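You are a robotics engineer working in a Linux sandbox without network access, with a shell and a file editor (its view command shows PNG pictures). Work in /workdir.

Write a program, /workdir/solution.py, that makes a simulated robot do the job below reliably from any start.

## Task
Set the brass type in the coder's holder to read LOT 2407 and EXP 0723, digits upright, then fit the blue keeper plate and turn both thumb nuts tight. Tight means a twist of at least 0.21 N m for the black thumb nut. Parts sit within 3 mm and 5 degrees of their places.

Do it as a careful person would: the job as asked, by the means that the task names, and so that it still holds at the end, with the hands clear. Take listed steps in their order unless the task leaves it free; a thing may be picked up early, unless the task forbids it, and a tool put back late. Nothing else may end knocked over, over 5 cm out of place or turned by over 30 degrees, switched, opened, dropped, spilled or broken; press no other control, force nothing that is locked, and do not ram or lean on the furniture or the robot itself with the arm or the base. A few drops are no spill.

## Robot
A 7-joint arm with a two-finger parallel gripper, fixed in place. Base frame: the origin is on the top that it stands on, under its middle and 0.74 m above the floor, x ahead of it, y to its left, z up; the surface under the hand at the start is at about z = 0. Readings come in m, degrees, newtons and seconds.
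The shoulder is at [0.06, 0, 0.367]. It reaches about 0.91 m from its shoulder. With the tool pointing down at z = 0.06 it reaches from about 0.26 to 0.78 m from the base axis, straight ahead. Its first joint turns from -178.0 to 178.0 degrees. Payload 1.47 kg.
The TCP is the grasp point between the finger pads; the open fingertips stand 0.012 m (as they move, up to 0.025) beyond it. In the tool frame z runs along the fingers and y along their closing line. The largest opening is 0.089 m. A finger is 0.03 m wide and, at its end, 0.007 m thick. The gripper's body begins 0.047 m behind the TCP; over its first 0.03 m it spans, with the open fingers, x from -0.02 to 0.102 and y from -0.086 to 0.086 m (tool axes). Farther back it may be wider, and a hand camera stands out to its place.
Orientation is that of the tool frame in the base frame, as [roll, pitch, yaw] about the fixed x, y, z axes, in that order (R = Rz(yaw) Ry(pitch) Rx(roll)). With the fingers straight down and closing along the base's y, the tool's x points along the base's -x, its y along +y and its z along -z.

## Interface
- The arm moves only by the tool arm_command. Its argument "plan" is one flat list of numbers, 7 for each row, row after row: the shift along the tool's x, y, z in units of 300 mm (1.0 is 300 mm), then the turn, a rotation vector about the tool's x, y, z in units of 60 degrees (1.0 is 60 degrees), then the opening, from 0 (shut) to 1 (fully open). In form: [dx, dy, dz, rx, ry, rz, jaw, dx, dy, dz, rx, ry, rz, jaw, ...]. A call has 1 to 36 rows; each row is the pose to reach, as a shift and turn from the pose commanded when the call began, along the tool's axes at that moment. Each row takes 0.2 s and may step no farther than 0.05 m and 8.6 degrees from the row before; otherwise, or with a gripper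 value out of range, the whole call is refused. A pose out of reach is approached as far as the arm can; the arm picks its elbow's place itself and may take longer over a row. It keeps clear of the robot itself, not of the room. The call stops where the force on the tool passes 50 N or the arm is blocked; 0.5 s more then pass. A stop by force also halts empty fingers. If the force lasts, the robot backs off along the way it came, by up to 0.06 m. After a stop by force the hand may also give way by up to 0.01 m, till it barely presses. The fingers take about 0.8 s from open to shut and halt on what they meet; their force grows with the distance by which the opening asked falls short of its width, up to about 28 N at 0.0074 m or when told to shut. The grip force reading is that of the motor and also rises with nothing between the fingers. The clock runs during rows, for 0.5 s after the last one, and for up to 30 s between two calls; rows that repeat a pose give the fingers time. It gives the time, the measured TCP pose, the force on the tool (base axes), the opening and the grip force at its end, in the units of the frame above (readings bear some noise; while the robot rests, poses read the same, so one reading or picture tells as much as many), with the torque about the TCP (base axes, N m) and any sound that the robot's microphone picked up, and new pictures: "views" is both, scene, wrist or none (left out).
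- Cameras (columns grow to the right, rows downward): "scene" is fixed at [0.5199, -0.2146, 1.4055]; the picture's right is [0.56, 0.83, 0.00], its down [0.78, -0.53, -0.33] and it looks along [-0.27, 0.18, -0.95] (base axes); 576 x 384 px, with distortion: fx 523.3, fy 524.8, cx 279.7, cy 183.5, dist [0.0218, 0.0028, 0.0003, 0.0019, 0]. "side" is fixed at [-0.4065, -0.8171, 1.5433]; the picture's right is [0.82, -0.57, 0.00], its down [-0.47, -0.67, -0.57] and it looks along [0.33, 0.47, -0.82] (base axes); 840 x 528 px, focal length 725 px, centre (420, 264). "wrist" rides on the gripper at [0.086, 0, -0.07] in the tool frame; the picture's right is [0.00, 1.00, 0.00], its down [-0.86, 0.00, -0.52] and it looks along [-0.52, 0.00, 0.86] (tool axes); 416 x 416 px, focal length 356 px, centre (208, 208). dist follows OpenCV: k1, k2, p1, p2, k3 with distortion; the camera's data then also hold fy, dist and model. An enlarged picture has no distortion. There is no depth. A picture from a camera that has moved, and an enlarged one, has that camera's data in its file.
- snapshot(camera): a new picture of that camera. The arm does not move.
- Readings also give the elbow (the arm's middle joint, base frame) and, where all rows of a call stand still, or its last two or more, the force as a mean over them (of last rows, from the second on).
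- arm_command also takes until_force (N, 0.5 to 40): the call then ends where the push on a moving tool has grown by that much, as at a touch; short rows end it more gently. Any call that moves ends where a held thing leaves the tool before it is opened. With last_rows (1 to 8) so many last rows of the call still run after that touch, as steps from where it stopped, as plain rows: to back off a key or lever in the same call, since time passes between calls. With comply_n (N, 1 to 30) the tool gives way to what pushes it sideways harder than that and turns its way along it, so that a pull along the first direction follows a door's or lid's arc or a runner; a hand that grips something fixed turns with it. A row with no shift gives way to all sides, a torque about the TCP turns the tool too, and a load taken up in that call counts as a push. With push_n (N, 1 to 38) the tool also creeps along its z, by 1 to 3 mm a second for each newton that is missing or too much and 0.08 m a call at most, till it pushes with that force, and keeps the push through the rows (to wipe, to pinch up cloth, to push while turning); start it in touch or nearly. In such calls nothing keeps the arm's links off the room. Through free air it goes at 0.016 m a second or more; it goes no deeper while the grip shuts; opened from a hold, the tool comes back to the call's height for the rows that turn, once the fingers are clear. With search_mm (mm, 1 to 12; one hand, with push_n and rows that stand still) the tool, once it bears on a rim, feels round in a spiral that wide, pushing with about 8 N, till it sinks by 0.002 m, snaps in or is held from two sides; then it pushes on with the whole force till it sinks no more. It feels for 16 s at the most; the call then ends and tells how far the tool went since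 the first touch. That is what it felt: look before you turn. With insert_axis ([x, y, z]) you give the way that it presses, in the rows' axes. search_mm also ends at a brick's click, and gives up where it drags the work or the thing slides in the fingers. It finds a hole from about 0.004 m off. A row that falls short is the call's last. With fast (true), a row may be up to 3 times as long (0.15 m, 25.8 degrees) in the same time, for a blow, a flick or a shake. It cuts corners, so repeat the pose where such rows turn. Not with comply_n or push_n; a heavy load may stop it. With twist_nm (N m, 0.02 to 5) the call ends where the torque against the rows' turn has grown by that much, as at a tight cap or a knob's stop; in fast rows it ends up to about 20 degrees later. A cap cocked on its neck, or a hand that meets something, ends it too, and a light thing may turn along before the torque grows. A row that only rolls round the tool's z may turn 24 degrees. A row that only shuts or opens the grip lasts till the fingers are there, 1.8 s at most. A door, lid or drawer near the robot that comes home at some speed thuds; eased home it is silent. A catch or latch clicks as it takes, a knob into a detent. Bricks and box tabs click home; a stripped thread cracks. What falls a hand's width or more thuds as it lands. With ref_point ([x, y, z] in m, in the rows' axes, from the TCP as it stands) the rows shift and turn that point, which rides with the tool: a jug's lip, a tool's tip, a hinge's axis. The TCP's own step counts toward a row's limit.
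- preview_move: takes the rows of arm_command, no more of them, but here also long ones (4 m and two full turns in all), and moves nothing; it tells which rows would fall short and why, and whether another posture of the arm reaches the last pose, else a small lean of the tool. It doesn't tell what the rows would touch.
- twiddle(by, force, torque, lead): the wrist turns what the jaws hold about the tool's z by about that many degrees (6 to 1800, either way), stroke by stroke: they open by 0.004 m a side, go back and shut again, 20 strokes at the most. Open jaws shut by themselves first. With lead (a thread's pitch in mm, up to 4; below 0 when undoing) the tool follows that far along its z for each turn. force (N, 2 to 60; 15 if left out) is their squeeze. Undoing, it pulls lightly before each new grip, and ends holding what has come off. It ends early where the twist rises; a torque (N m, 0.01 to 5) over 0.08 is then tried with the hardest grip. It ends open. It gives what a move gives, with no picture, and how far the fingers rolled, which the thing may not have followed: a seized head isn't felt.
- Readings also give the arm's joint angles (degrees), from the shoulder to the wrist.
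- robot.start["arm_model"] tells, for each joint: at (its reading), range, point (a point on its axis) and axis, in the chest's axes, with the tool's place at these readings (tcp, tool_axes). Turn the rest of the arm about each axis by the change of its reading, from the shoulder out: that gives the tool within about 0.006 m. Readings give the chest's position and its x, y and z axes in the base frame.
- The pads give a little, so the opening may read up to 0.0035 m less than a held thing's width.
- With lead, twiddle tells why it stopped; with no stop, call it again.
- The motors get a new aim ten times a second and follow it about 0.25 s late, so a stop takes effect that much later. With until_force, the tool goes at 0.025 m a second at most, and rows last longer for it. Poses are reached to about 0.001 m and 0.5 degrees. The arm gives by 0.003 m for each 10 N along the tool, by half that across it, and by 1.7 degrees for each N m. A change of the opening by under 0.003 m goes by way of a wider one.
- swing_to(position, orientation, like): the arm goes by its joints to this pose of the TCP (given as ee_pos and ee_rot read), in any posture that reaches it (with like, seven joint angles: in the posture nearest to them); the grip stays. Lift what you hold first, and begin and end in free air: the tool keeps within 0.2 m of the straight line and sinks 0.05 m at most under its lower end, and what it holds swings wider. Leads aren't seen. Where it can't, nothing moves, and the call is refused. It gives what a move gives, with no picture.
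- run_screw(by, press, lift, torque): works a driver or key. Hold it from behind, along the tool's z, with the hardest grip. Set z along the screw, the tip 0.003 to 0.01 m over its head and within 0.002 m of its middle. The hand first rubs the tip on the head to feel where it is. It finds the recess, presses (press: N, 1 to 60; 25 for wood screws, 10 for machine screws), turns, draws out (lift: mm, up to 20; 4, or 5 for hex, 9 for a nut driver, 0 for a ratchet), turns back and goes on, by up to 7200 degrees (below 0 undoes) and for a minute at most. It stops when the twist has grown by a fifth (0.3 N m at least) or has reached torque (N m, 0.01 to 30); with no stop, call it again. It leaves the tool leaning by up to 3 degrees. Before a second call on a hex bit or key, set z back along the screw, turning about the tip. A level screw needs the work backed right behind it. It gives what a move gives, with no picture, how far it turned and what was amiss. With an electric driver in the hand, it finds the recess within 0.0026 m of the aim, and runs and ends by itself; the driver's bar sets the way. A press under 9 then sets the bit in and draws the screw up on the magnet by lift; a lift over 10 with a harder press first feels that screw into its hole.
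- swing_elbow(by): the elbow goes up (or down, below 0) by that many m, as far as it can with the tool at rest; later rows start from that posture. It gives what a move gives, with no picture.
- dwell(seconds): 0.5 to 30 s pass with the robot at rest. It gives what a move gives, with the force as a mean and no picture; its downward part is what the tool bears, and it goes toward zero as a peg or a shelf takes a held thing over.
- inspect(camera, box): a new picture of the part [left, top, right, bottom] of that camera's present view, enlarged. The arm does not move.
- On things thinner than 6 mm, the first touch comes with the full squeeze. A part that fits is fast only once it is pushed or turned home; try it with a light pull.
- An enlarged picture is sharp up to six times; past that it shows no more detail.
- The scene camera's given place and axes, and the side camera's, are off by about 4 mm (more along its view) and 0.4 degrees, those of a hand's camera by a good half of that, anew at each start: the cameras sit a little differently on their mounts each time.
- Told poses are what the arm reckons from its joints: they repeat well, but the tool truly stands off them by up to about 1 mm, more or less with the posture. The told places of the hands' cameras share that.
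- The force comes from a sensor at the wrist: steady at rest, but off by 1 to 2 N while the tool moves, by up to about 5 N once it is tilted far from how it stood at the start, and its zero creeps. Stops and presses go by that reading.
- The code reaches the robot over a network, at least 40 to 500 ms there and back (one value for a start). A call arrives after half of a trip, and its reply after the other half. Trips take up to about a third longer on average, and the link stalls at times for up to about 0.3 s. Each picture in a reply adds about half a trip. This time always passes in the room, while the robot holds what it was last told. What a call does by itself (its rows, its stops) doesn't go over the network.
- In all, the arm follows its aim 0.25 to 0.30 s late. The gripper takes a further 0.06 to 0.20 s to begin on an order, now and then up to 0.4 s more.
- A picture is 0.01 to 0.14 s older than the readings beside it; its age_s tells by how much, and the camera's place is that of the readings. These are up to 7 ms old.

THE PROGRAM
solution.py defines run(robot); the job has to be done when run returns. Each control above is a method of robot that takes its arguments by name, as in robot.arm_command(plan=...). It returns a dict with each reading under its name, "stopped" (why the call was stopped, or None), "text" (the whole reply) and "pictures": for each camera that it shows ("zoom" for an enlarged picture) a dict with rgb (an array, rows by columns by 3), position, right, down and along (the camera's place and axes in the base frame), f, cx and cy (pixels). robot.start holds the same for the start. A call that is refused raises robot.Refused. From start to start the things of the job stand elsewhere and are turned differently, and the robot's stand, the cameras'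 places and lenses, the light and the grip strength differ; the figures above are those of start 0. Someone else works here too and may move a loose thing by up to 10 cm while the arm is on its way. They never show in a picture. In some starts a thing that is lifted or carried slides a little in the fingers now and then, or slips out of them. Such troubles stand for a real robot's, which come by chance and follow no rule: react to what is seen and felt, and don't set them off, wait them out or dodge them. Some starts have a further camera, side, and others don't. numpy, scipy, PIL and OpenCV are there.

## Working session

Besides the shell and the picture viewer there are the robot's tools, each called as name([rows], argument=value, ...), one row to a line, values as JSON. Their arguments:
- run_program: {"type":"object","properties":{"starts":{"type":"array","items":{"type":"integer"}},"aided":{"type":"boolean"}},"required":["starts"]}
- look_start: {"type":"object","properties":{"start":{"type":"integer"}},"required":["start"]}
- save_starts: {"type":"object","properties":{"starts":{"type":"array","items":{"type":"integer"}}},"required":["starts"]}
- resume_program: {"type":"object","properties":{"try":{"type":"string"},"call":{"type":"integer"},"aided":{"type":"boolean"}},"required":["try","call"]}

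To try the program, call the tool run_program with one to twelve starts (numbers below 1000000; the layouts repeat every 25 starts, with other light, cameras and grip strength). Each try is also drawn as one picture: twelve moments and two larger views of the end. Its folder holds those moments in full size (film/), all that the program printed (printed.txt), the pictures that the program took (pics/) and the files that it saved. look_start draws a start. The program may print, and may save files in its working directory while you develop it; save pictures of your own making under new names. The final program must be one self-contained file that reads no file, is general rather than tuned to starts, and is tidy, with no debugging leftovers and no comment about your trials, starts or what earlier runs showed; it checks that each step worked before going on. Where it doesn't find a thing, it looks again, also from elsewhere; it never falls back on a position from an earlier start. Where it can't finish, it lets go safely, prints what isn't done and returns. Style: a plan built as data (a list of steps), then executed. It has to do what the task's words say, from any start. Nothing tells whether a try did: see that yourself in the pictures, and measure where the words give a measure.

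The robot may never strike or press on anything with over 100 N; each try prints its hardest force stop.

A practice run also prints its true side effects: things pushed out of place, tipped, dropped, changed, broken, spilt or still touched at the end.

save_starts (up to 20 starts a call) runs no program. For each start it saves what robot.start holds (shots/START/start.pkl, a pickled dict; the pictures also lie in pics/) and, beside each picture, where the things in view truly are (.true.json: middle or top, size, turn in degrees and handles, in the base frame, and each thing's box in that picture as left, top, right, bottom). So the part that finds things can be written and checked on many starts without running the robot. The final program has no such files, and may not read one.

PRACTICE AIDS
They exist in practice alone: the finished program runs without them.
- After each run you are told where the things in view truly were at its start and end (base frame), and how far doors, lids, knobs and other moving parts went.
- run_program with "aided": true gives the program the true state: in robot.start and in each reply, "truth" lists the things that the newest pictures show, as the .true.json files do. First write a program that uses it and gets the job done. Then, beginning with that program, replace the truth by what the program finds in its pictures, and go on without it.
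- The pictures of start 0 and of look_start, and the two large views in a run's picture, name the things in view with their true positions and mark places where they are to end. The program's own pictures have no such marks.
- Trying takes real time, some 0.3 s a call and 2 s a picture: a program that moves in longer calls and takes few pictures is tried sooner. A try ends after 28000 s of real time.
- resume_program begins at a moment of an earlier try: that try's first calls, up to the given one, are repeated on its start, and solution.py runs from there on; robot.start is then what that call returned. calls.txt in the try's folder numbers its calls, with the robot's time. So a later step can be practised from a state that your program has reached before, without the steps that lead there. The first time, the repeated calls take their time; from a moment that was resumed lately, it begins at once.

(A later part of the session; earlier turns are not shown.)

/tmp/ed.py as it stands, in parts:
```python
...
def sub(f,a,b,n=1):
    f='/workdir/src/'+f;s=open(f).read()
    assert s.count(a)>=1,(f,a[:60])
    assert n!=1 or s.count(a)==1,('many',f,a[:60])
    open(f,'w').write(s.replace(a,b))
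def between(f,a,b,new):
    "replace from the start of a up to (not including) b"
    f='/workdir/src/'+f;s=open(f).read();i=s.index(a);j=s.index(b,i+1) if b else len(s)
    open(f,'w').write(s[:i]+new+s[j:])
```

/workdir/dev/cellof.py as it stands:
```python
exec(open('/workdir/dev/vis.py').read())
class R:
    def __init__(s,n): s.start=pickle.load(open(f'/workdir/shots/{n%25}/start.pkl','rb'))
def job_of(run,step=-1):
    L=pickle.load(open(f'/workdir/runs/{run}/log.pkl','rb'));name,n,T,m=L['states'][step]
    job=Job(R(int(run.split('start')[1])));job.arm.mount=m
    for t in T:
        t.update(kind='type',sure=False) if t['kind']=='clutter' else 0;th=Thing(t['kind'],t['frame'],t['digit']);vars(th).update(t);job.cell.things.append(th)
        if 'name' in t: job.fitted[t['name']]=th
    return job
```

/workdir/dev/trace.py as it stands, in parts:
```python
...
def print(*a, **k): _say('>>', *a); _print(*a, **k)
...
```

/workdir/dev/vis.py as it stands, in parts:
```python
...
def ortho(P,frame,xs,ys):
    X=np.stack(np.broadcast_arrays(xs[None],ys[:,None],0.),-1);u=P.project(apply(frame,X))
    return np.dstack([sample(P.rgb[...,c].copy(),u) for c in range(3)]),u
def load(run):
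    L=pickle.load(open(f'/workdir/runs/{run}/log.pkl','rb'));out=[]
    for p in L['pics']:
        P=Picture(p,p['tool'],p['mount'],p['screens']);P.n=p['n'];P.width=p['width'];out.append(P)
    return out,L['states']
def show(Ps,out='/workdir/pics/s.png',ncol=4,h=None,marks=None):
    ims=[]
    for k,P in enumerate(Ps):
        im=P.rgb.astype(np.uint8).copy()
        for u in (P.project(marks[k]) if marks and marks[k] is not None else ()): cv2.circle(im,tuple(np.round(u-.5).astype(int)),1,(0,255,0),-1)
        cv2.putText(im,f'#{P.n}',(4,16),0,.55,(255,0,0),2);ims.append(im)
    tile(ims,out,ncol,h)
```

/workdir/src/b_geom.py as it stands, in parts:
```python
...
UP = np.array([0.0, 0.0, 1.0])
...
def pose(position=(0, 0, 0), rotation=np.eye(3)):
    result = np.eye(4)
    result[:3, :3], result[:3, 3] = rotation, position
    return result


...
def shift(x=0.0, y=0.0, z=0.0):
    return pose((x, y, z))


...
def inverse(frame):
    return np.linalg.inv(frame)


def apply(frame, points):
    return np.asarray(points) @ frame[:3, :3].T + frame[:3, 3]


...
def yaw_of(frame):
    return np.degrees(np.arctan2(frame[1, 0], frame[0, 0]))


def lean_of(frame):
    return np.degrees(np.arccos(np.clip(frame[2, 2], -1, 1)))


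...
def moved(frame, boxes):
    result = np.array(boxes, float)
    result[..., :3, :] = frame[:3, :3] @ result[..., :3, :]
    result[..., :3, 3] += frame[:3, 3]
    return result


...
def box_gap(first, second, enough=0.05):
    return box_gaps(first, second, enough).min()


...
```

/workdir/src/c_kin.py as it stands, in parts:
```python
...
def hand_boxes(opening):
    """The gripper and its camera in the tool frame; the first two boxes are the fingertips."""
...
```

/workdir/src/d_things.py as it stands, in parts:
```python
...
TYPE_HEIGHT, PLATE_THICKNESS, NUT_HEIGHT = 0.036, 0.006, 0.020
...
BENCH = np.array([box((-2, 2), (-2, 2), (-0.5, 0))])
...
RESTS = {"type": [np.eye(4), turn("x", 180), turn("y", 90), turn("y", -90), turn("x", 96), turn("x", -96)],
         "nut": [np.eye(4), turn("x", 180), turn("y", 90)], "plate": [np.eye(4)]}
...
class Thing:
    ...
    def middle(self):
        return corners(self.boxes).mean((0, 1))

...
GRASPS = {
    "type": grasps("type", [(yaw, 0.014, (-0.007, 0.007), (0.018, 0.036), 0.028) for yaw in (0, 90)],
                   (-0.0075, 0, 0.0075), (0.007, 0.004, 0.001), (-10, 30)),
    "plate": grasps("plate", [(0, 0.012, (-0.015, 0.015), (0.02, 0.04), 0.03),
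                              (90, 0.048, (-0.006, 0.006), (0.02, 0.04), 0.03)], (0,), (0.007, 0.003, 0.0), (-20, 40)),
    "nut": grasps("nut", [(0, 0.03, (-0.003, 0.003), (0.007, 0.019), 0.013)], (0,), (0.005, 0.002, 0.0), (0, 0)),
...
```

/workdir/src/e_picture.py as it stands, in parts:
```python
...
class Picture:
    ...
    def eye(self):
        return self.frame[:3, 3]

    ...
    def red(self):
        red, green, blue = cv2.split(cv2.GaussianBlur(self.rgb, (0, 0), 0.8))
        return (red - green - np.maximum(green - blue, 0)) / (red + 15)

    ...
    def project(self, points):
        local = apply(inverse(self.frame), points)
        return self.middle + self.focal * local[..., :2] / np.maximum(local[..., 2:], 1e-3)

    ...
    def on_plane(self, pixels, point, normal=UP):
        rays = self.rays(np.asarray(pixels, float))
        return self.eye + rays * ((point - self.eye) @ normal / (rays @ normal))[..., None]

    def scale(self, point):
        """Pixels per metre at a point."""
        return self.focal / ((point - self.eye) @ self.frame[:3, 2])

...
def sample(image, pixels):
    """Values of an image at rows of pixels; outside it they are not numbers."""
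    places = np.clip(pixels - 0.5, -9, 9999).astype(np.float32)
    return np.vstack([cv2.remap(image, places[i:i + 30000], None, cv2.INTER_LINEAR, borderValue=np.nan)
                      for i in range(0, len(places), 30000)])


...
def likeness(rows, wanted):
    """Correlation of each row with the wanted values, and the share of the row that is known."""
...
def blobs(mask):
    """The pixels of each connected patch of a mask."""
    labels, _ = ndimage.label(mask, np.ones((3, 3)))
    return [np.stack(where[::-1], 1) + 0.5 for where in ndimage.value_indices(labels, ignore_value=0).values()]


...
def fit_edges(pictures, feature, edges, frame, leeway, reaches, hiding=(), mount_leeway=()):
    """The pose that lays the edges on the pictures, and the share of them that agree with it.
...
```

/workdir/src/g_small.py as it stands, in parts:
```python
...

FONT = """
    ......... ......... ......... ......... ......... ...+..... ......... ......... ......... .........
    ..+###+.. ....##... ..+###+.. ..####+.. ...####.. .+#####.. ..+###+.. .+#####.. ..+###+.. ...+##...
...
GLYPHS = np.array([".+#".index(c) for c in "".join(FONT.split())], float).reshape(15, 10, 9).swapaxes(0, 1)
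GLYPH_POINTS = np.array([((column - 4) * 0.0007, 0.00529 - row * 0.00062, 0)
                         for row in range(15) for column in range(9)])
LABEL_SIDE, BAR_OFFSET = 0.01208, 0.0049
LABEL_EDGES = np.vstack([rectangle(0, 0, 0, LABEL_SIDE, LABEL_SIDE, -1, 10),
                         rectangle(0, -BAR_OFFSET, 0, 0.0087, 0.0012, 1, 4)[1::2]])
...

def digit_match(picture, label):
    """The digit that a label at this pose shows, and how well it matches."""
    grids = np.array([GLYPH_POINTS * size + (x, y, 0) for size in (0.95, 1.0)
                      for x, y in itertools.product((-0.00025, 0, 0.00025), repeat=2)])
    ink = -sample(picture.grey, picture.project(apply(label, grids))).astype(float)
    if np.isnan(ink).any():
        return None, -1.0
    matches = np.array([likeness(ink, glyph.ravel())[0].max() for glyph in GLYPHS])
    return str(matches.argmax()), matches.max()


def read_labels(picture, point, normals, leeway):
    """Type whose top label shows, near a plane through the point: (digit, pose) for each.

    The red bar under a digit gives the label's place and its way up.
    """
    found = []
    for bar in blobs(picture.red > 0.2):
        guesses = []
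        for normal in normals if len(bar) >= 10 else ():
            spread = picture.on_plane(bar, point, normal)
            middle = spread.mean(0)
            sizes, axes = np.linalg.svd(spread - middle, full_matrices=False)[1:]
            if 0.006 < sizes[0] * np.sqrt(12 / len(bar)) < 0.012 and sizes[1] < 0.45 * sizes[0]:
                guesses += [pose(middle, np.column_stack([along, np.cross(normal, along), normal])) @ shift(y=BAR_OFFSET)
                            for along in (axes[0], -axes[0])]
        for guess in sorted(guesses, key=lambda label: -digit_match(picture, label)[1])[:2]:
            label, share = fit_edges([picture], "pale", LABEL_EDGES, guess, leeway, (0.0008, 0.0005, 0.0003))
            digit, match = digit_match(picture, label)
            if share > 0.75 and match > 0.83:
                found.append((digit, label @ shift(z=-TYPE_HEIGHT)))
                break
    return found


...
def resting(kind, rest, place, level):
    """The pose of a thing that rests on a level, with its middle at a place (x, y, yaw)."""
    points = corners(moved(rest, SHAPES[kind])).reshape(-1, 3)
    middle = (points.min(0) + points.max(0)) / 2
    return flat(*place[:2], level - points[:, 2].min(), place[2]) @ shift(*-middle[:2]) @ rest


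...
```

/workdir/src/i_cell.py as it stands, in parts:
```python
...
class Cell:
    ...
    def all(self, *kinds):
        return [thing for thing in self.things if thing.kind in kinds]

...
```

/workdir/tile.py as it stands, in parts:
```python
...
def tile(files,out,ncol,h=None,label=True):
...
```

View /workdir/pics/s.png

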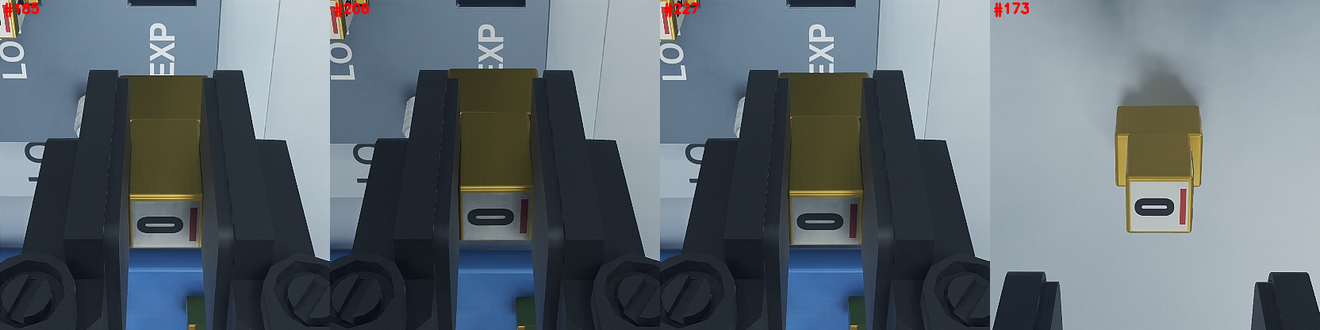

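```bash
cd /workdir; cat > dev/t11.py <<'EOF'
exec(open('/workdir/dev/vis.py').read())
import sys
g=[g for g in GRASPS['type'] if g.final][0]
def test(run,idx):
    P,S=load(run)
    for i in idx:
        p=P[i]
        out=[]
        for gr in [x for x in GRASPS['type'] if x.final and abs(lean_of(x.tool)-180)<1][:40]:
            frame=p.tool@inverse(gr.tool)
            u=p.project(apply(frame,.022*UP))
            if np.linalg.norm(u-p.size/2)<6: out.append(frame)
        frame=out[0];point=apply(frame,TYPE_HEIGHT*UP);leeway=(0.003, 0.003, 0.003, .3, 6, 5);picture=p
        for bar in blobs(picture.red > 0.2):
            if len(bar)<10: continue
            normal=frame[:3,2]
            spread = picture.on_plane(bar, point, normal);middle = spread.mean(0)
            sizes, axes = np.linalg.svd(spread - middle, full_matrices=False)[1:]
            print(run,i,'bar',len(bar),sizes[0]*np.sqrt(12/len(bar)),sizes[1]/sizes[0],np.linalg.norm(middle-point))
            if np.linalg.norm(middle-point)>.02: continue
            for along in (axes[0], -axes[0]):
                guess=pose(middle, np.column_stack([along, np.cross(normal, along), normal])) @ shift(y=BAR_OFFSET)
                label, share = fit_edges([picture], "pale", LABEL_EDGES, guess, leeway, (0.0008, 0.0005, 0.0003))
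                print('   ',digit_match(picture,guess),share,digit_match(picture,label),(inverse(guess)@label)[:3,3]*1e3)
test('023_start21',[60,66,72]);test('023_start23',[70]);test('023_start24',[59])
EOF
python3 -W ignore dev/t11.py
```

```text
023_start21 60 bar 197 0.0046319163686784 0.14133971059173728 0.048314428593778526
023_start21 60 bar 301 0.008514349981080034 0.12279180205602634 0.005123182053039192
    ('7', np.float64(0.22598663112316622)) 0.45454545454545453 ('7', np.float64(0.23200078934583387)) [-0.0184 -0.0092 -0.1621]
    ('0', np.float64(0.8534512304520818)) 1.0 ('0', np.float64(0.8095462484827876)) [-0.3127  0.0022 -0.4889]
023_start21 66 bar 204 0.004640720081290668 0.14657168849009522 0.04829102262155495
023_start21 66 bar 312 0.008332940607859796 0.12746268911595404 0.005187084016847764
    ('4', np.float64(0.1554203931455553)) 0.45454545454545453 ('4', np.float64(0.13927441386139916)) [-0.0444 -0.0376 -0.0322]
    ('0', np.float64(0.8222202088345986)) 1.0 ('0', np.float64(0.8278554009892832)) [-0.936  -0.0136 -0.8737]
023_start21 72 bar 194 0.004568542135977191 0.14340287204037502 0.048103437081302956
023_start21 72 bar 297 0.008370080593084285 0.123073225793302 0.004998768674881709
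    ('7', np.float64(0.22363017419249642)) 0.5 ('7', np.float64(0.21742222041857334)) [-0.0003 -0.0202  0.0105]
    ('0', np.float64(0.8562323125999743)) 1.0 ('0', np.float64(0.8528589969463588)) [-0.3135  0.0295 -0.2677]
023_start23 70 bar 196 0.004533566322384743 0.14342562150899751 0.04803232089291694
023_start23 70 bar 166 0.004497749803547303 0.14469724994374564 0.039867105241791906
023_start23 70 bar 149 0.004587172639862285 0.144290374820674 0.03234914236373813
023_start23 70 bar 126 0.0045218274306874275 0.14357563129205025 0.02647599621153069
023_start24 59 bar 183 0.00423805440337386 0.15454014555308038 0.04911520473692586
023_start24 59 bar 170 0.004614047563365198 0.1396736172670784 0.04097816769680442
023_start24 59 bar 141 0.004445459733521056 0.1443961680432246 0.033510898044171566
023_start24 59 bar 115 0.004415410432094436 0.13681757340854828 0.027236053541106857
```

```bash
cd /workdir; cat > dev/t12.py <<'EOF'
exec(open('/workdir/dev/vis.py').read())
ims=[]
for run,i in (('023_start21',60),('023_start23',70),('023_start24',59)):
    P,S=load(run);p=P[i]
    ims+= [p.rgb.astype(np.uint8)[150:380,90:320], np.repeat(np.clip(p.red*600,0,255).astype(np.uint8)[150:380,90:320,None],3,2)]
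    print(p.rgb.shape,p.red[250:330,170:280].max())
tile(ims,'/workdir/pics/s.png',6,None)
EOF
python3 -W ignore dev/t12.py
```

```text
(416, 416, 3) 0.38927287
(416, 416, 3) 0.20395528
(416, 416, 3) 0.17505646
```

View /workdir/pics/s.png

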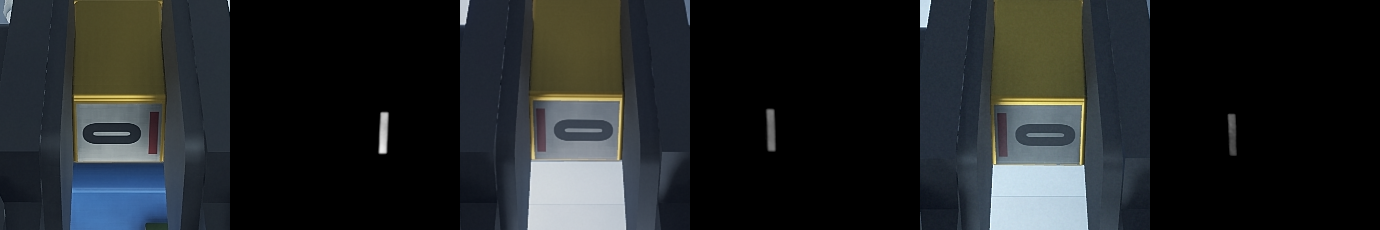

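```bash
cd /workdir; cat > dev/t12.py <<'EOF'
exec(open('/workdir/dev/vis.py').read())
import os
for run in sorted(glob.glob('/workdir/runs/023_start*'))+sorted(glob.glob('/workdir/runs/018_start*')):
    try: P,S=load(os.path.basename(run))
    except Exception as e: print(run,e);continue
    pk=[];n=0;nb=0
    for p in P:
        if p.focal<900: continue
        n+=1
        for b in blobs(p.red>0.08):
            if len(b)>=10:
                v=p.red[tuple(b.astype(int).T[::-1])];pk.append(np.percentile(v,90))
    pk=np.array(pk);print(os.path.basename(run),n,np.histogram(pk,[.08,.1,.12,.14,.17,.2,.25,.3,.4,1])[0])
EOF
python3 -W ignore dev/t12.py
```

```text
023_start13 76 [ 1  9  4  1  1  0  0  0 69]
023_start14 52 [ 6  6  4  6  2  1  0  0 74]
023_start15 74 [ 1  0  3  2  1  5  6  6 67]
023_start16 57 [10 16  8 10  5  2  2  0 68]
023_start17 63 [43 27  6  1  0  3  1  0 74]
023_start18 87 [ 2  3  2 15  1  5 11  5 43]
023_start19 70 [11 25  2  1  0  1  0  1 77]
023_start20 57 [20 44 12  6  4  0  0  1 70]
023_start21 57 [ 4  6  1  0  0  0  2  1 70]
023_start22 55 [ 4 11  2  3  0  1  0  3 70]
023_start23 61 [13 10  3  2  3  0  1  5 76]
023_start24 58 [ 2  8  6  6  0  1  1  0 67]
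018_start0 57 [ 5  5  0  0  1  0  1  0 73]
018_start10 52 [18  7  3  2  1  0  0  1 64]
018_start11 54 [ 4 46  7  7  2  2  0  1 74]
018_start16 84 [ 5  3  3  0  3  3  2  2 27]
018_start2 60 [ 4  6  7  2  0  0  0  1 58]
018_start3 19 [ 0  2  2  0  1  0  1  0 13]
018_start4 70 [11 21  8  3  1  1  2  1 82]
018_start5 58 [23 65 32 10  6  1  1  0 71]
018_start6 136 [ 11  56  29  24  46  23   2   2 265]
018_start7 185 [ 17  17   2   7  48  83   1   5 472]
018_start8 29 [ 0  1  1  0  0  0  0  0 21]
018_start9 181 [ 68 192  93  26  15   8  90  55 513]
```

```bash
cd /workdir; cat dev/ed.py; cat > dev/t12.py <<'EOF'
exec(open('/workdir/dev/vis.py').read())
import os
old=digit_match
def new(picture,label):
    grids = np.array([GLYPH_POINTS * size + (x, y, 0) for size in (0.95, 1.0)
                      for x, y in itertools.product((-0.00025, 0, 0.00025), repeat=2)])
    grey, left, right = (sample(picture.grey, picture.project(apply(label, points))).astype(float) for points in
                         (grids, grids * (0, 1, 0) - (0.0044, 0, 0), grids * (0, 1, 0) + (0.0044, 0, 0)))
    ink = -grey / (left + (right - left) * (0.5 + grids[..., 0] / 0.0088) + 1)
    if np.isnan(ink).any():
        return None, -1.0
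    matches = np.array([likeness(ink, glyph.ravel())[0].max() for glyph in GLYPHS])
    return str(matches.argmax()), matches.max(), np.sort(matches)[-2]
R=[]
for run in sorted(glob.glob('/workdir/runs/023_start*'))[::2]+['023_start24']:
    P,S=load(os.path.basename(run))
    for i,p in enumerate(P):
        if p.focal<900: continue
        for b in blobs(p.red>0.09):
            v=p.red[tuple(b.astype(int).T[::-1])];b=b[v>v.max()/2]
            if len(b)<10: continue
            best=None
            for z in (.036,.05,.12):
                sp=p.on_plane(b,z*UP);m=sp.mean(0);sz,ax=np.linalg.svd(sp-m,full_matrices=False)[1:]
                L=sz[0]*np.sqrt(12/len(b))
                if .006<L<.012 and sz[1]<.45*sz[0] and (best is None or abs(L-.0085)<best[0]): best=(abs(L-.0085),m,ax[0])
            if not best: continue
            for al in (best[2],-best[2]):
                g=pose(best[1], np.column_stack([al, np.cross(UP, al), UP])) @ shift(y=BAR_OFFSET)
                lab,sh=fit_edges([p], "pale", LABEL_EDGES, g, (.003,.003,.03,6,6,10), (0.0008, 0.0005, 0.0003))
                o,n=old(p,lab),new(p,lab)
                if sh>.75 and o[0]: R.append((run[-7:],i,o[0],round(o[1],2),n[0],round(n[1],2),round(n[2],2),round(sh,2)))
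O=np.array([r[3] for r in R]);N=np.array([r[5] for r in R]);bins=[0,.5,.6,.7,.75,.8,.83,.86,.89,.92,1]
print(np.histogram(O,bins)[0]);print(np.histogram(N,bins)[0])
for r in R:
    if .7<r[3]<.87 or .7<r[5]<.87: print(*r)
EOF
python3 -W ignore dev/t12.py
```

```text
import re
def sub(f,a,b,n=1):
    f='/workdir/src/'+f;s=open(f).read()
    assert s.count(a)>=1,(f,a[:60])
    assert n!=1 or s.count(a)==1,('many',f,a[:60])
    open(f,'w').write(s.replace(a,b))
def between(f,a,b,new):
    "replace from the start of a up to (not including) b"
    f='/workdir/src/'+f;s=open(f).read();i=s.index(a);j=s.index(b,i+1) if b else len(s)
    open(f,'w').write(s[:i]+new+s[j:])Traceback (most recent call last):
  File "/workdir/dev/t12.py", line 32, in <module>
    if sh>.75 and o[0]: R.append((run[-7:],i,o[0],round(o[1],2),n[0],round(n[1],2),round(n[2],2),round(sh,2)))
                                                                                         ~^^^
IndexError: tuple index out of range
```

```bash
cd /workdir; sed -i 's/if sh>.75 and o\[0\]:/if sh>.75 and o[0] and n[0]:/' dev/t12.py; python3 -W ignore dev/t12.py
```

```text
[  0   0   0   0   0   0   0   2  32 359]
[  0   0   0   0   0   0   0   2  32 359]
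```

```bash
cd /workdir; cat >> dev/t12.py <<'EOF'
for r in R:
    if r[0]=='start21' and 54<r[1]<75 or r[5]<.9: print(*r)
print(np.percentile(N-np.array([r[6] for r in R]),[0,1,10]))
EOF
python3 -W ignore dev/t12.py
```

```text
[  0   0   0   0   0   0   0   2  32 359]
[  0   0   0   0   0   0   0   2  32 359]
start21 47 0 0.87 0 0.87 0.84 1.0
start21 56 7 0.93 7 0.93 0.65 1.0
start21 56 0 0.89 0 0.89 0.84 1.0
start21 57 0 0.89 0 0.89 0.85 1.0
start21 61 0 0.9 0 0.9 0.84 1.0
start21 63 0 0.88 0 0.88 0.84 1.0
start21 67 0 0.89 0 0.89 0.85 1.0
start21 69 0 0.89 0 0.89 0.84 1.0
start21 73 0 0.91 0 0.91 0.85 1.0
start21 74 7 0.93 7 0.93 0.66 1.0
start21 78 0 0.89 0 0.89 0.85 1.0
[0.02   0.0392 0.05  ]
```

```bash
cd /workdir; cat > dev/t12.py <<'EOF'
exec(open('/workdir/dev/vis.py').read())
import os
R=[]
for run in sorted(glob.glob('/workdir/runs/023_start*'))+sorted(glob.glob('/workdir/runs/018_start*')):
    P,S=load(os.path.basename(run))
    for i,p in enumerate(P[:110]):
        if p.focal<900: continue
        for b in blobs(p.red>0.09):
            v=p.red[tuple(b.astype(int).T[::-1])];b=b[v>v.max()/2]
            if len(b)<10: continue
            best=None
            for z in (.036,.05,p.tool[2,3]+.003):
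                sp=p.on_plane(b,z*UP);m=sp.mean(0);sz,ax=np.linalg.svd(sp-m,full_matrices=False)[1:]
                L=sz[0]*np.sqrt(12/len(b))
                if .006<L<.012 and sz[1]<.45*sz[0] and (best is None or abs(L-.0085)<best[0]): best=(abs(L-.0085),m,ax[0])
            if not best: continue
            for al in (best[2],-best[2]):
                g=pose(best[1], np.column_stack([al, np.cross(UP, al), UP])) @ shift(y=BAR_OFFSET)
                lab,sh=fit_edges([p], "pale", LABEL_EDGES, g, (.003,.003,.03,6,6,10), (0.0008, 0.0005, 0.0003))
                o=digit_match(p,lab)
                if sh>.75 and o[0]:
                    xs=np.arange(-60,61)*1e-4
                    R.append(dict(run=os.path.basename(run),i=i,d=o[0],m=o[1],sh=sh,lab=lab,scale=p.scale(lab[:3,3]),im=ortho(p,lab,xs,-xs)[0].mean(2)))
pickle.dump(R,open('/workdir/dev/labels.pkl','wb'));print(len(R))
ims=[]
for d in '0123456789':
    A=[r['im']/np.nanpercentile(r['im'],80) for r in R if r['d']==d and r['m']>.8 and np.isfinite(r['im']).all()]
    print(d,len(A),np.percentile([r['m'] for r in R if r['d']==d] or [0],[0,5,50]))
    if A: ims.append(np.repeat(np.clip(cv2.resize(np.mean(A,0),None,fx=2,fy=2)*230,0,255).astype(np.uint8)[...,None],3,2))
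tile(ims,'/workdir/pics/s.png',5,None)
EOF
time python3 -W ignore dev/t12.py
```

```text
1261
0 295 [0.8732 0.8983 0.937 ]
1 27 [-0.2668  0.9497  0.9831]
2 290 [0.9103 0.929  0.9609]
3 98 [0.9009 0.9207 0.9551]
4 156 [0.6168 0.9293 0.9572]
5 27 [0.907  0.9162 0.9541]
6 30 [0.5203 0.9045 0.9423]
7 275 [0.6376 0.9329 0.9665]
8 23 [0.9086 0.9186 0.9437]
9 0 [-0.2863 -0.2863 -0.2863]
real	1m1.210s
user	0m58.776s
sys	0m2.479s
```

View /workdir/pics/s.png

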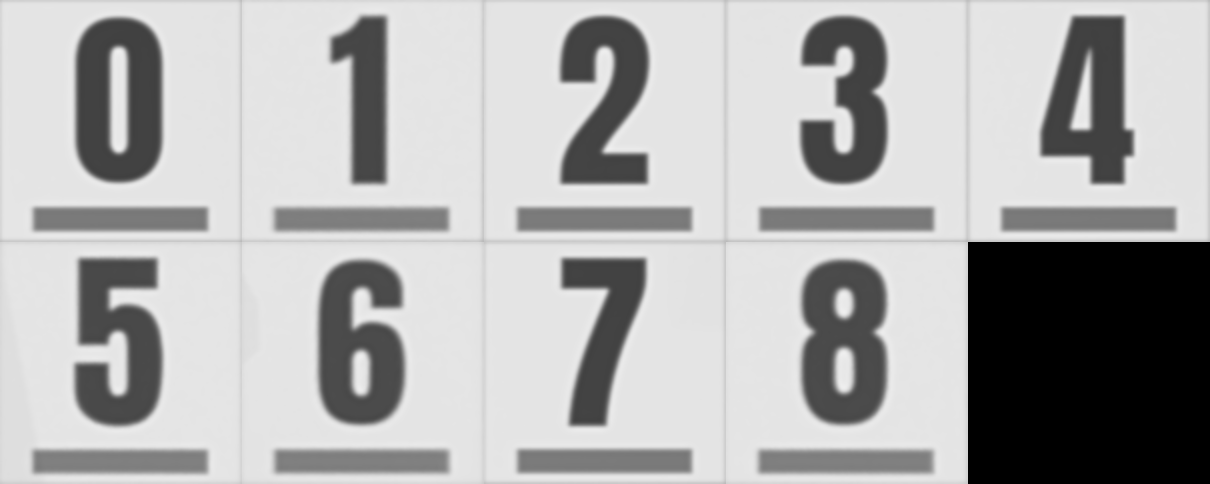

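```bash
cd /workdir; cat > dev/t13.py <<'EOF'
exec(open('/workdir/dev/vis.py').read())
R=pickle.load(open('/workdir/dev/labels.pkl','rb'))
rows=[]
G=[]
for d in '012345678':
    A=np.mean([r['im']/np.nanpercentile(r['im'],80) for r in R if r['d']==d and r['m']>.85 and np.isfinite(r['im']).all()],0)
    A=cv2.GaussianBlur(A.astype(np.float32),(0,0),1.2)
    u=np.array([[(60+(c-5)*5,60-55.5+r*5) for c in range(11)] for r in range(19)],np.float32)
    g=cv2.remap(A,u,None,cv2.INTER_LINEAR);g=(g.max()-g)/(g.max()-g.min());G.append(np.round(g*3).astype(int))
G.append(G[6][::-1,::-1])
txt='\n'.join('    '+' '.join(''.join('.-+#'[v] for v in g[r]) for g in G) for r in range(19))
print(txt);open('/workdir/dev/font.txt','w').write(txt)
EOF
python3 -W ignore dev/t13.py
cat > /tmp/e.py <<'EOF'
exec(open('/workdir/dev/ed.py').read())
between('g_small.py','FONT = """','LABEL_SIDE, BAR','FONT = """\n'+open('/workdir/dev/font.txt').read()+'''
"""
GLYPHS = np.array([".-+#".index(c) for c in "".join(FONT.split())], float).reshape(19, 10, 11).swapaxes(0, 1)
GLYPH_POINTS = 0.0005 * np.array([(column - 5, 11.1 - row, 0) for row in range(19) for column in range(11)])
''')
between('g_small.py','def digit_match','def read_labels','''def digit_match(picture, label):
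    """The digit that a label at this pose shows, and how well it matches; the paper beside it tells the shading."""
    grids = np.array([GLYPH_POINTS * size + (x, y, 0) for size in (0.95, 1.0)
                      for x, y in itertools.product((-0.0002, 0, 0.0002), repeat=2)])
    margins = [grids * (0, 1, 0) + (x, 0, 0) for x in (-0.004, 0.004)]
    grey, left, right = (sample(picture.grey, picture.project(apply(label, points))) for points in [grids] + margins)
    ink = -grey / (1 + left + (right - left) * (0.5 + grids[..., 0] / 0.008))
    if np.isnan(ink).any():
        return None, -1.0
    matches = np.array([likeness(ink, glyph.ravel())[0].max() for glyph in GLYPHS])
    return str(matches.argmax()), matches.max()


''')
sub('g_small.py','''    for bar in blobs(picture.red > 0.2):
        guesses = []
''','''    for patch in blobs(picture.red > 0.09):
        red = picture.red[tuple(patch.astype(int).T[::-1])]
        bar, guesses = patch[red > red.max() / 2], []
''')
EOF
python3 /tmp/e.py
cat > dev/t14.py <<'EOF'
exec(open('/workdir/dev/vis.py').read())
R=pickle.load(open('/workdir/dev/labels.pkl','rb'))
src=open('/workdir/src/g_small.py').read();s=src[src.index('def digit_match'):src.index('def read_labels')].replace('return str(matches.argmax()), matches.max()','return str(matches.argmax()), matches.max(), np.sort(matches)[-2]').replace('None, -1.0','None,-1,-1');exec(s)
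cur=None;O=[]
for r in R:
    if r['run']!=cur: cur=r['run'];P,_=load(cur)
    d,m,m2=digit_match(P[r['i']],r['lab']);O.append((m,m-m2))
    if d!=r['d'] or m<.92 or m-m2<.04: print(r['run'],r['i'],r['d'],round(r['m'],2),d,round(m,2),round(m2,2),round(r['scale']))
print(np.percentile(O,[1,5,50],axis=0))
EOF
python3 -W ignore dev/t14.py;  python3 -W ignore dev/t11.py | grep "'0'"
```

```text
    ........... ........... ........... ........... ........... ........... ........... ........... ........... ...........
    ...-+++-... .....+#+... ...++#++... ..-+##+-... ...-#####.. .+######+.. ...-+++-... .+#######+. ...-+++-... ...-++++...
    ..######+.. ...-+###... ..######+.. .-######+.. ...-#####.. .+#######.. ..+#####+.. .########+. .-######+.. ..+######..
    .+#######.. ..+#####... .-#######-. .+#######.. ...+#####.. .+#######.. .-#######-. .+#######+. .+#######.. .-#######+.
    .###+-###-. ..+#####... .+##+.###+. .###+-###-. ...##+###.. .+##-...... .+##+.+##-. .....-###-. .###+-###-. .-###-+##+.
    .###-.###+. ..+-+###... .###+.+###. .###-.###-. ..-##-###.. .+##-...... .###-.+##-. .....+###.. .###-.###-. .+###.-###.
    .###-.###+. ....+##+... .###+.+###. ......###-. ..+##-###.. .+##+###-.. .###-...... .....###+.. .###-.###-. .+##+.-###.
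    .###-.###+. ....+##+... .+++-.###+. ....+####.. ..##+-###.. .+#######.. .###----... ....-###-.. .+#######.. .+###.-###.
    .###-.###+. ....+##+... .....-###-. ....+###-.. ..##+-###.. .+##+-###-. .#######+.. ....+##+... ..######-.. .+###-+###.
    .###-.###+. ....+##+... .....+###.. ....+####.. .-##--###.. .+++-.###-. .########-. ....###-... .+#######.. .-########.
    .###-.###+. ....+##+... ....+###-.. .....-###-. .+##.-###.. ......###+. .###+-###+. ...+###.... .###-.###-. ..+#######.
    .###-.###+. ....+##+... ...-###-... .---..###-. .##+.-###.. .---..###+. .###-.###+. ...###+.... .###-.###-. ...----###.
    .###-.###+. ....+##+... ...###+.... .###..###+. -###-+###-. .###-.###+. .###-.+##+. ...###-.... .###-.+##-. ......-###.
    .###-.###+. ....+##+... ..+###..... .###..###-. -#########. .###-.###+. .###-.###+. ..-###-.... .###-.###-. .-##+.-###.
    .###+-###-. ....+##+... .-###-..... .###--###-. -#########. .###+-###-. .+##+-###-. ..+###..... .###+-###-. .-##+.+##+.
    .+#######-. ....+##+... .+#######+. .+#######.. .....-###.. .########.. .+#######-. ..####..... .+#######.. .-#######-.
    ..######+.. ....+##+... .########+. .-######-.. .....-###.. .-######+.. ..######+.. ..###+..... ..######-.. ..+#####+..
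    ...-+++-... ....+##+... .+#######+. ..-+##+-... .....-###.. ..-+##+-... ...++++-... ..###+..... ...++++-... ...-+++-...
    ........... ........... ........... ........... ........... ........... ........... ........... ........... ...........
023_start13 73 0 0.96 None -1 -1 6818
023_start14 76 1 -0.27 6 -0.19 -0.24 7542
023_start20 22 4 0.94 None -1 -1 5869
023_start21 19 5 0.94 None -1 -1 5910
023_start22 13 4 0.62 4 0.57 0.55 5292
023_start24 82 0 0.92 None -1 -1 6819
018_start0 51 9 -0.29 4 -0.37 -0.38 7561
018_start10 83 7 0.97 7 0.79 0.53 6836
018_start10 84 7 0.97 7 0.79 0.52 6827
018_start11 81 0 0.94 None -1 -1 6579
018_start11 82 7 0.96 None -1 -1 6659
018_start2 79 7 0.64 1 0.62 0.59 6840
018_start4 63 8 0.95 None -1 -1 6821
018_start4 86 0 0.95 None -1 -1 6676
018_start4 87 7 0.97 None -1 -1 6603
018_start6 96 7 0.95 None -1 -1 5861
018_start9 17 6 0.52 6 0.44 0.36 5378
018_start9 96 0 0.93 None -1 -1 6102
018_start9 99 7 0.94 None -1 -1 6160
[[-0.2615  0.0155]
 [ 0.9563  0.0762]
 [ 0.9815  0.2867]]
    ('0', np.float64(0.9300576347230859)) 1.0 ('0', np.float64(0.9356076717301837)) [-0.3127  0.0022 -0.4889]
    ('0', np.float64(0.948256734607461)) 1.0 ('0', np.float64(0.9359816620655459)) [-0.936  -0.0136 -0.8737]
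    ('0', np.float64(0.9549617588522168)) 1.0 ('0', np.float64(0.9553223302084428)) [-0.3135  0.0295 -0.2677]
```

```bash
cd /workdir; cat > dev/t15.py <<'EOF'
exec(open('/workdir/dev/cellof.py').read())
job=job_of('023_start15');cell=job.cell
for t in cell.things: print(t.kind,t.digit,t.placed,t.middle[:3],round(yaw_of(t.frame)))
P,S=load('023_start15');show([P[i] for i in (75,76,80,82)],ncol=4)
for rest in RESTS['type']:
    F=resting('type',rest,(0,0,0),0)
    ok=[(g,F@g.tool) for g in GRASPS['type']]
    ok=[(g,T) for g,T in ok if abs(T[2,1])<.3 and lean_of(T)>115 and box_gap(moved(T,hand_boxes(g.width)),BENCH)>.0015]
    U=resting('type',np.eye(4),(0,0,0),0)
    both=[(round(180-lean_of(T)),round(180-lean_of(U@g.tool))) for g,T in ok if lean_of(U@g.tool)>115 and box_gap(moved(U@g.tool,hand_boxes(g.width)),BENCH)>.003]
    print(rest[2,:3].round(1),len(ok),both)
EOF
python3 -W ignore dev/t15.py; grep -n "RAISED\|>>\|took\|study" runs/023_start15/trace.txt | head -30 | cut -c1-220
```

```text
holder None False [0.5009 0.2244 0.0114] 0
wall None False [0.4993 0.769  1.    ] 0
leaflet None False [0.487  0.5307 0.1127] 0
tray None False [0.2665 0.0945 0.006 ] 17
plate None False [0.7895 0.2995 0.013 ] 117
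type 8 False [0.3056 0.0514 0.021 ] 17
type 6 False [0.3495 0.0657 0.021 ] 18
type 5 False [0.3335 0.1152 0.021 ] 13
type 3 False [0.4419 0.3401 0.017 ] 98
nut None False [0.6706 0.3151 0.008 ] 0
nut None False [0.7221 0.104  0.0079] 0
type 2 True [0.474  0.2485 0.0315] 0
type 4 True [0.492  0.2484 0.0315] 0
type 0 True [0.51   0.2484 0.0315] 0
type 1 False [0.274  0.1506 0.021 ] 22
type 2 False [0.3542 0.2984 0.017 ] 28
type None False [0.3388 0.2503 0.007 ] 134
type 7 True [0.528  0.2484 0.0315] 0
type 0 True [0.4739 0.2005 0.0315] 0
[0. 0. 1.] 356 [(0, 0), (0, 0), (0, 0), (0, 0), (0, 0), (0, 0), (0, 0), (0, 0), (0, 0), (0, 0), (0, 0), (0, 0), (10, 10), (10, 10), (10, 10), (10, 10), (10, 10), (10, 10), (0, 0), (0, 0), (0, 0), (0, 0), (0, 0), (0, 0), (10, 10), (10, 10), (10, 10), (10, 10), (10, 10), (10, 10), (0, 0), (0, 0), (0, 0), (0, 0), (0, 0), (0, 0), (20, 20), (20, 20), (10, 10), (10, 10), (10, 10), (10, 10), (10, 10), (20, 20), (20, 20), (10, 10), (20, 20), (20, 20), (10, 10), (10, 10), (10, 10), (10, 10), (10, 10), (10, 10), (0, 0), (0, 0), (0, 0), (0, 0), (0, 0), (0, 0), (20, 20), (20, 20), (10, 10), (10, 10), (20, 20), (10, 10), (10, 10), (20, 20), (20, 20), (20, 20), (10, 10), (10, 10), (10, 10), (10, 10), (10, 10), (10, 10), (10, 10), (10, 10), (20, 20), (20, 20), (20, 20), (20, 20), (30, 30), (20, 20), (20, 20), (30, 30), (10, 10), (10, 10), (20, 20), (10, 10), (10, 10), (20, 20), (0, 0), (0, 0), (0, 0), (0, 0), (0, 0), (0, 0), (20, 20), (20, 20), (10, 10), (10, 10), (20, 20), (20, 20), (10, 10), (10, 10), (10, 10), (10, 10), (30, 30), (30, 30), (20, 20), (20, 20), (10, 10), (10, 10), (20, 20), (30, 30), (20, 20), (30, 30), (30, 30), (30, 30), (20, 20), (20, 20), (20, 20), (20, 20), (10, 10), (10, 10), (10, 10), (10, 10), (10, 10), (20, 20), (20, 20), (10,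 10), (20, 20), (20, 20), (10, 10), (10, 10), (10, 10), (10, 10), (10, 10), (10, 10), (30, 30), (30, 30), (20, 20), (30, 30), (20, 20), (30, 30), (40, 40), (40, 40), (20, 20), (30, 30), (20, 20), (30, 30), (20, 20), (20, 20), (20, 20), (30, 30), (20, 20), (30, 30), (10, 10), (10, 10), (20, 20), (10, 10), (10, 10), (20, 20), (30, 30), (30, 30), (20, 20), (20, 20), (10, 10), (10, 10), (30, 30), (30, 30), (30, 30), (30, 30), (30, 30), (40, 40), (30, 30), (40, 40), (20, 20), (20, 20), (30, 30), (30, 30), (20, 20), (20, 20), (30, 30), (20, 20), (20, 20), (30, 30), (10, 10), (10, 10), (20, 20), (10, 10), (10, 10), (20, 20), (20, 20), (20, 20), (10, 10), (10, 10), (40, 40), (40, 40), (20, 20), (20, 20), (30, 30), (30, 30), (40, 40), (50, 50), (40, 40), (50, 50), (30, 30), (40, 40), (30, 30), (40, 40), (30, 30), (30, 30), (20, 20), (20, 20), (30, 30), (40, 40), (30, 30), (40, 40), (20, 20), (30, 30), (20, 20), (30, 30), (30, 30), (30, 30), (20, 20), (20, 20), (40, 40), (40, 40), (30, 30), (30, 30), (50, 50), (50, 50), (40, 40), (40, 40), (30, 30), (30, 30), (40, 40), (40, 40), (30, 30), (30, 30), (20, 20), (30, 30), (20, 20), (30, 30), (40, 40), (40, 40), (20, 20), (30, 30), (20, 20), (30, 30), (50, 50), (50, 50), (40, 40), (40, 40), (60, 60), (60, 60), (20, 20), (30, 30), (20, 20), (30, 30), (40, 40), (40, 40), (40, 40), (50, 50), (50, 50), (40, 40), (50, 50), (50, 50), (30, 30), (30, 30), (40, 40), (40, 40), (30, 30), (30, 30), (30, 30), (40, 40), (40, 40), (30, 30), (40, 40), (40, 40), (50, 50), (50, 50), (40, 40), (40, 40), (60, 60), (60, 60), (50, 50), (50, 50), (40, 40), (40, 40), (40, 40), (40, 40), (30, 30), (30, 30), (40, 40), (50, 50), (40, 40), (50, 50), (30, 30), (40, 40), (30, 30), (40, 40), (50, 50), (50, 50), (30, 30), (40, 40), (30, 30), (40, 40), (40, 40), (40,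 40), (50, 50), (50, 50), (50, 50), (50, 50), (60, 60), (60, 60), (60, 60), (60, 60), (50, 50), (50, 50), (40, 40), (40, 40), (40, 40), (40, 40), (60, 60), (60, 60), (50, 50), (50, 50), (40, 40), (40, 40), (60, 60), (60, 60), (60, 60), (60, 60), (40, 40), (50, 50), (50, 50), (40, 40), (50, 50), (50, 50), (40, 40), (40, 40), (60, 60), (60, 60), (60, 60), (60, 60), (60, 60), (60, 60), (60, 60), (60, 60), (50, 50), (50, 50), (60, 60), (60, 60)]
[ 0.  0. -1.] 6 []
[-1.  0.  0.] 12 []
[1. 0. 0.] 12 []
[ 0.   1.  -0.1] 57 [(56, 40), (36, 60)]
[-0.  -1.  -0.1] 57 [(56, 40), (36, 60)]
8:84s #71 took type 2 True (180, '', 'awk', np.int64(0)) w 0.014 q5 -3
15:110s #91 took type 4 True (180, '', 'awk', np.int64(0)) w 0.014 q5 0
23:142s #116 took type 0 True (180, '', 'awk', np.int64(0)) w 0.014 q5 -2
30:169s #136 RAISED the held thing slipped out of the fingers arm_command [ 45.   4.   0. 155.   0.  21. 128.] [301.9 246.5 115.6] y-82.8 l180.0 0 0.0
31:169s #136 >> Setback (set the 7 in place 4 of LOT): the held thing slipped out of the fingers
32:193s #152 study type [338.8 250.3  18. ] [('t', None, array([338.8, 250.3,   7. ]), [1.0, 0.0, 0.0])] pic 62
35:209s #161 took type 7 True (180, '', 'awk', np.int64(0)) w 0.014 q5 0
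42:238s #187 took type 0 True (180, '', 'awk', np.int64(0)) w 0.014 q5 -1
49:275s #214 study type [338.5 250.   18. ] [('t', None, array([338.8, 250.4,   7. ]), [1.0, 0.0, 0.0])] pic 82
51:275s #214 >> Setback (set the 7 in place 2 of EXP): the type is out of the hand's reach
53:305s #230 study type [338.7 249.8  18. ] [('t', None, array([338.7, 250.4,   7. ]), [1.0, 0.0, 0.0])] pic 91
55:305s #230 >> Setback (set the 7 in place 2 of EXP): the type is out of the hand's reach
57:335s #246 study type [337.8 249.9  18. ] [('t', None, array([338.7, 250.1,   7. ]), [1.0, 0.0, 0.0])] pic 100
59:335s #246 >> Setback (set the 7 in place 2 of EXP): the type is out of the hand's reach
61:363s #263 study type [338.7 250.3  18. ] [('t', None, array([338.8, 250.5,   7. ]), [1.0, 0.0, 0.0])] pic 110
63:363s #263 >> Setback (set the 7 in place 2 of EXP): the type is out of the hand's reach
65:391s #279 study type [338.1 250.1  18. ] [('t', None, array([338.8, 250.4,   7. ]), [1.0, 0.0, 0.0])] pic 119
67:391s #279 >> Setback (set the 7 in place 2 of EXP): the type is out of the hand's reach
70:421s #296 study type [338.3 250.2  18. ] [('t', None, array([338.9, 250.2,   7. ]), [1.0, 0.0, 0.0])] pic 129
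72:421s #296 >> Setback (set the 7 in place 2 of EXP): the type is out of the hand's reach
74:449s #312 study type [339.3 249.4  18. ] [('t', None, array([338.8, 250.4,   7. ]), [1.0, 0.0, 0.0])] pic 138
76:449s #312 >> Setback (set the 7 in place 2 of EXP): the type is out of the hand's reach
77:449s #312 >> Not done: set the 7 in place 2 of EXP; set the 2 in place 3 of EXP; set the 3 in place 4 of EXP; read the text over; fit the keeper plate; tighten the left thumb nut; tighten the right thumb nut; take the
78:449s #312 >> end; real 515 cpu 73 pics 139
```

View /workdir/pics/s.png

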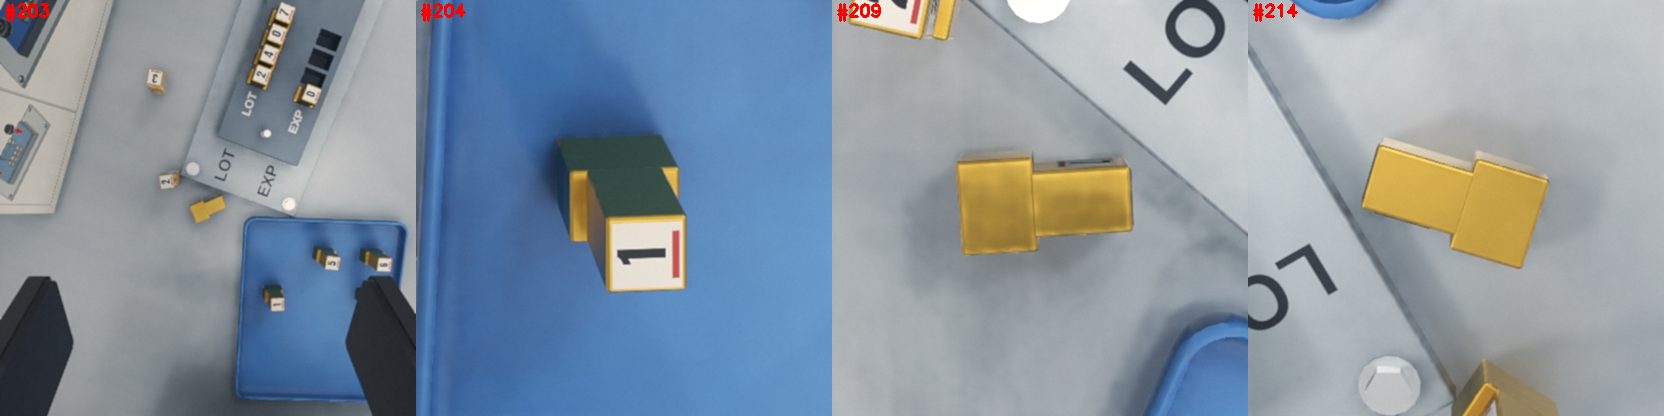

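```bash
cd /workdir; for r in runs/023_start* runs/018_start*; do f=$r/trace.txt; [ -f $f ] && echo "$r took=$(grep -c 'took.*True' $f)" && grep -B1 -A3 "RAISED the held\|not in the fingers" $f | grep -v "^--" | cut -c1-210; done 2>/dev/null | grep -v "== \|confirm\|holder \[" | head -90
```

```text
runs/023_start13 took=12
645s #425 took nut None True (180, '', 'awk', np.int64(0)) w 0.0296 q5 2
648s #426 RAISED the held thing slipped out of the fingers swing_to [  0.  10. -24. 159.   7.   3.  74.] [ 380.7 -168.5   98.8] y-103.8 l169.9 [-49.  15.  41. 156.  67. -10. -13.] [ 398.7 -115.1   97.2]
648s #426 >> Setback (tighten the right thumb nut): the held thing slipped out of the fingers
670s #438 study nut [ 351.2 -252.7   18. ] [('n', None, array([ 351.2, -252. ,   12. ]), [0.0, 0.0, -1.0])] pic 101
670s #438 review [ 384.7 -172.6   18. ] [('n', None, 180)]
runs/023_start14 took=11
runs/023_start15 took=5
169s #136 RAISED the held thing slipped out of the fingers arm_command [ 45.   4.   0. 155.   0.  21. 128.] [301.9 246.5 115.6] y-82.8 l180.0 0 0.0
169s #136 >> Setback (set the 7 in place 4 of LOT): the held thing slipped out of the fingers
193s #152 study type [338.8 250.3  18. ] [('t', None, array([338.8, 250.3,   7. ]), [1.0, 0.0, 0.0])] pic 62
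193s #152 review [301.  253.9  18. ] [('t', '7', 0), ('t', '5', 0), ('t', '1', 0), ('t', '2', 0), ('t', None, 90)]
runs/023_start16 took=13
runs/023_start17 took=16
169s #128 took type 0 True (180, '', 'awk', np.int64(0)) w 0.0139 q5 -3
172s #129 RAISED the held thing slipped out of the fingers swing_to [ 42.   4.  -0. 151.   0.  24. -74.] [331.8 238.9 128.5] y115.1 l179.9 [ 44.  -0.   0. 157.  -0.  23. -46.] [299.8 233.5 130.1]
172s #129 >> Setback (set the 0 in place 3 of LOT): the held thing slipped out of the fingers
176s #135 review [328.7 245.6  18. ] [('n', None, 0), ('t', '2', 0), ('t', '0', 0)]
218s #165 took type 7 True (180, '', 'awk', np.int64(0)) w 0.0139 q5 -3
220s #166 RAISED the held thing slipped out of the fingers swing_to [ 53.  28.   2. 115.  -1.  37. -22.] [363.  432.5 129.8] y78.0 l179.8 [ 50.  19.   2. 127.  -2.  33.  22.] [355.2 371.9 136.2]
220s #166 >> Setback (set the 7 in place 4 of LOT): the held thing slipped out of the fingers
223s #171 review [361.6 425.3  18. ] [('t', '7', 0), ('t', '7', 0)]
404s #303 >> Setback (fit the keeper plate): the plate is not in the fingers
410s #309 review [ 351.3 -140.5   18. ] [('p', None, 0)]
422s #318 took plate None True (180, '', 'awk', np.int64(0)) w 0.0121 q5 0
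732s #486 took nut None True (180, '', 'awk', np.int64(0)) w 0.0299 q5 1
735s #487 RAISED the held thing slipped out of the fingers swing_to [ 29.  -6.   0. 164.  -0.  22.  74.] [319.  142.7 127.7] y-45.5 l179.9 [ 39. -12.   0. 167.   0.  25.  30.] [276.1 178.1 139.2]
735s #487 >> Setback (tighten the right thumb nut): the held thing slipped out of the fingers
739s #493 review [319.  142.7  18. ] [('n', None, 0)]
runs/023_start18 took=3
142s #98 RAISED the held thing slipped out of the fingers arm_command [ 53.  -0.  20. 159. -10.  30. 157.] [154.5 268.6 113.6] y-74.9 l169.9 0 0.0
142s #98 >> Setback (set the 4 in place 2 of LOT): the held thing slipped out of the fingers
148s #105 review [157.2 258.4  18. ] [('t', '4', 0)]
189s #134 took type 4 True (180, '', 'awk', np.int64(0)) w 0.014 q5 0
192s #135 RAISED the held thing slipped out of the fingers swing_to [ 46.  -0. -16. 159.  -0.  22. 100.] [341.1 164.3 123.9] y-69.6 l179.9 [ 30.  -0.   1. 159.   0.  21. 100.] [339.8 165.1 123.2]
192s #135 >> Setback (set the 4 in place 2 of LOT): the held thing slipped out of the fingers
193s #136 RAISED the held thing slipped out of the fingers swing_to [ 46.  -0. -16. 159.  -0.  22. 100.] [341.  164.4 123.9] y-69.6 l179.9 [ 17. -40.  20. 161.   1.  39.  34.] [351.8 170.9 296.3]
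193s #136 review [338.6 171.4  18. ] [('t', '1', 0), ('t', '0', 0), ('t', '7', 0), ('t', '2', 0), ('t', '0', 0)]
204s #146 swing off by 8 [ 59.  -2. -20. 171.   2. -10.  -4.] [ 51.  -2. -13. 171.  -3.  -9.  -0.]
218s #152 study type [339.4 224.9  18. ] [('t', None, array([335.4, 223.2,   7. ]), [-1.0, 0.0, 0.0])] pic 60
runs/023_start19 took=11
410s #291 >> Setback (tighten the left thumb nut): the nut is not in the fingers
417s #300 review [ 398.4 -138.7   18. ] [('n', None, 0)]
427s #305 took nut None False (180, '', 'awk', np.int64(0)) w 0.0428 q5 0
runs/023_start20 took=13
runs/023_start21 took=16
runs/023_start22 took=13
runs/023_start23 took=14
runs/023_start24 took=13
runs/018_start0 took=0
runs/018_start10 took=0
runs/018_start11 took=0
runs/018_start16 took=0
runs/018_start2 took=0
331s #189 >> Setback (set the 7 in place 2 of EXP): the type is not in the fingers
332s #190 RAISED the held thing slipped out of the fingers swing_to [ 0. 41. -1. 95.  1. 44. 59.] [662.4  -6.3 114.6] y-60.3 l179.9 [ -0.  15.   0. 111.   0.  33.  -0.] [670.6  -0.6 297. ]
332s #190 review [659.   -0.2  18. ] [('t', '8', 0)]
335s #194 review [659.   -0.2  18. ] [('t', '8', 0), ('t', None, 96)]
runs/018_start3 took=0
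runs/018_start4 took=0
runs/018_start5 took=0
runs/018_start6 took=0
runs/018_start7 took=0
runs/018_start8 took=0
runs/018_start9 took=0
```

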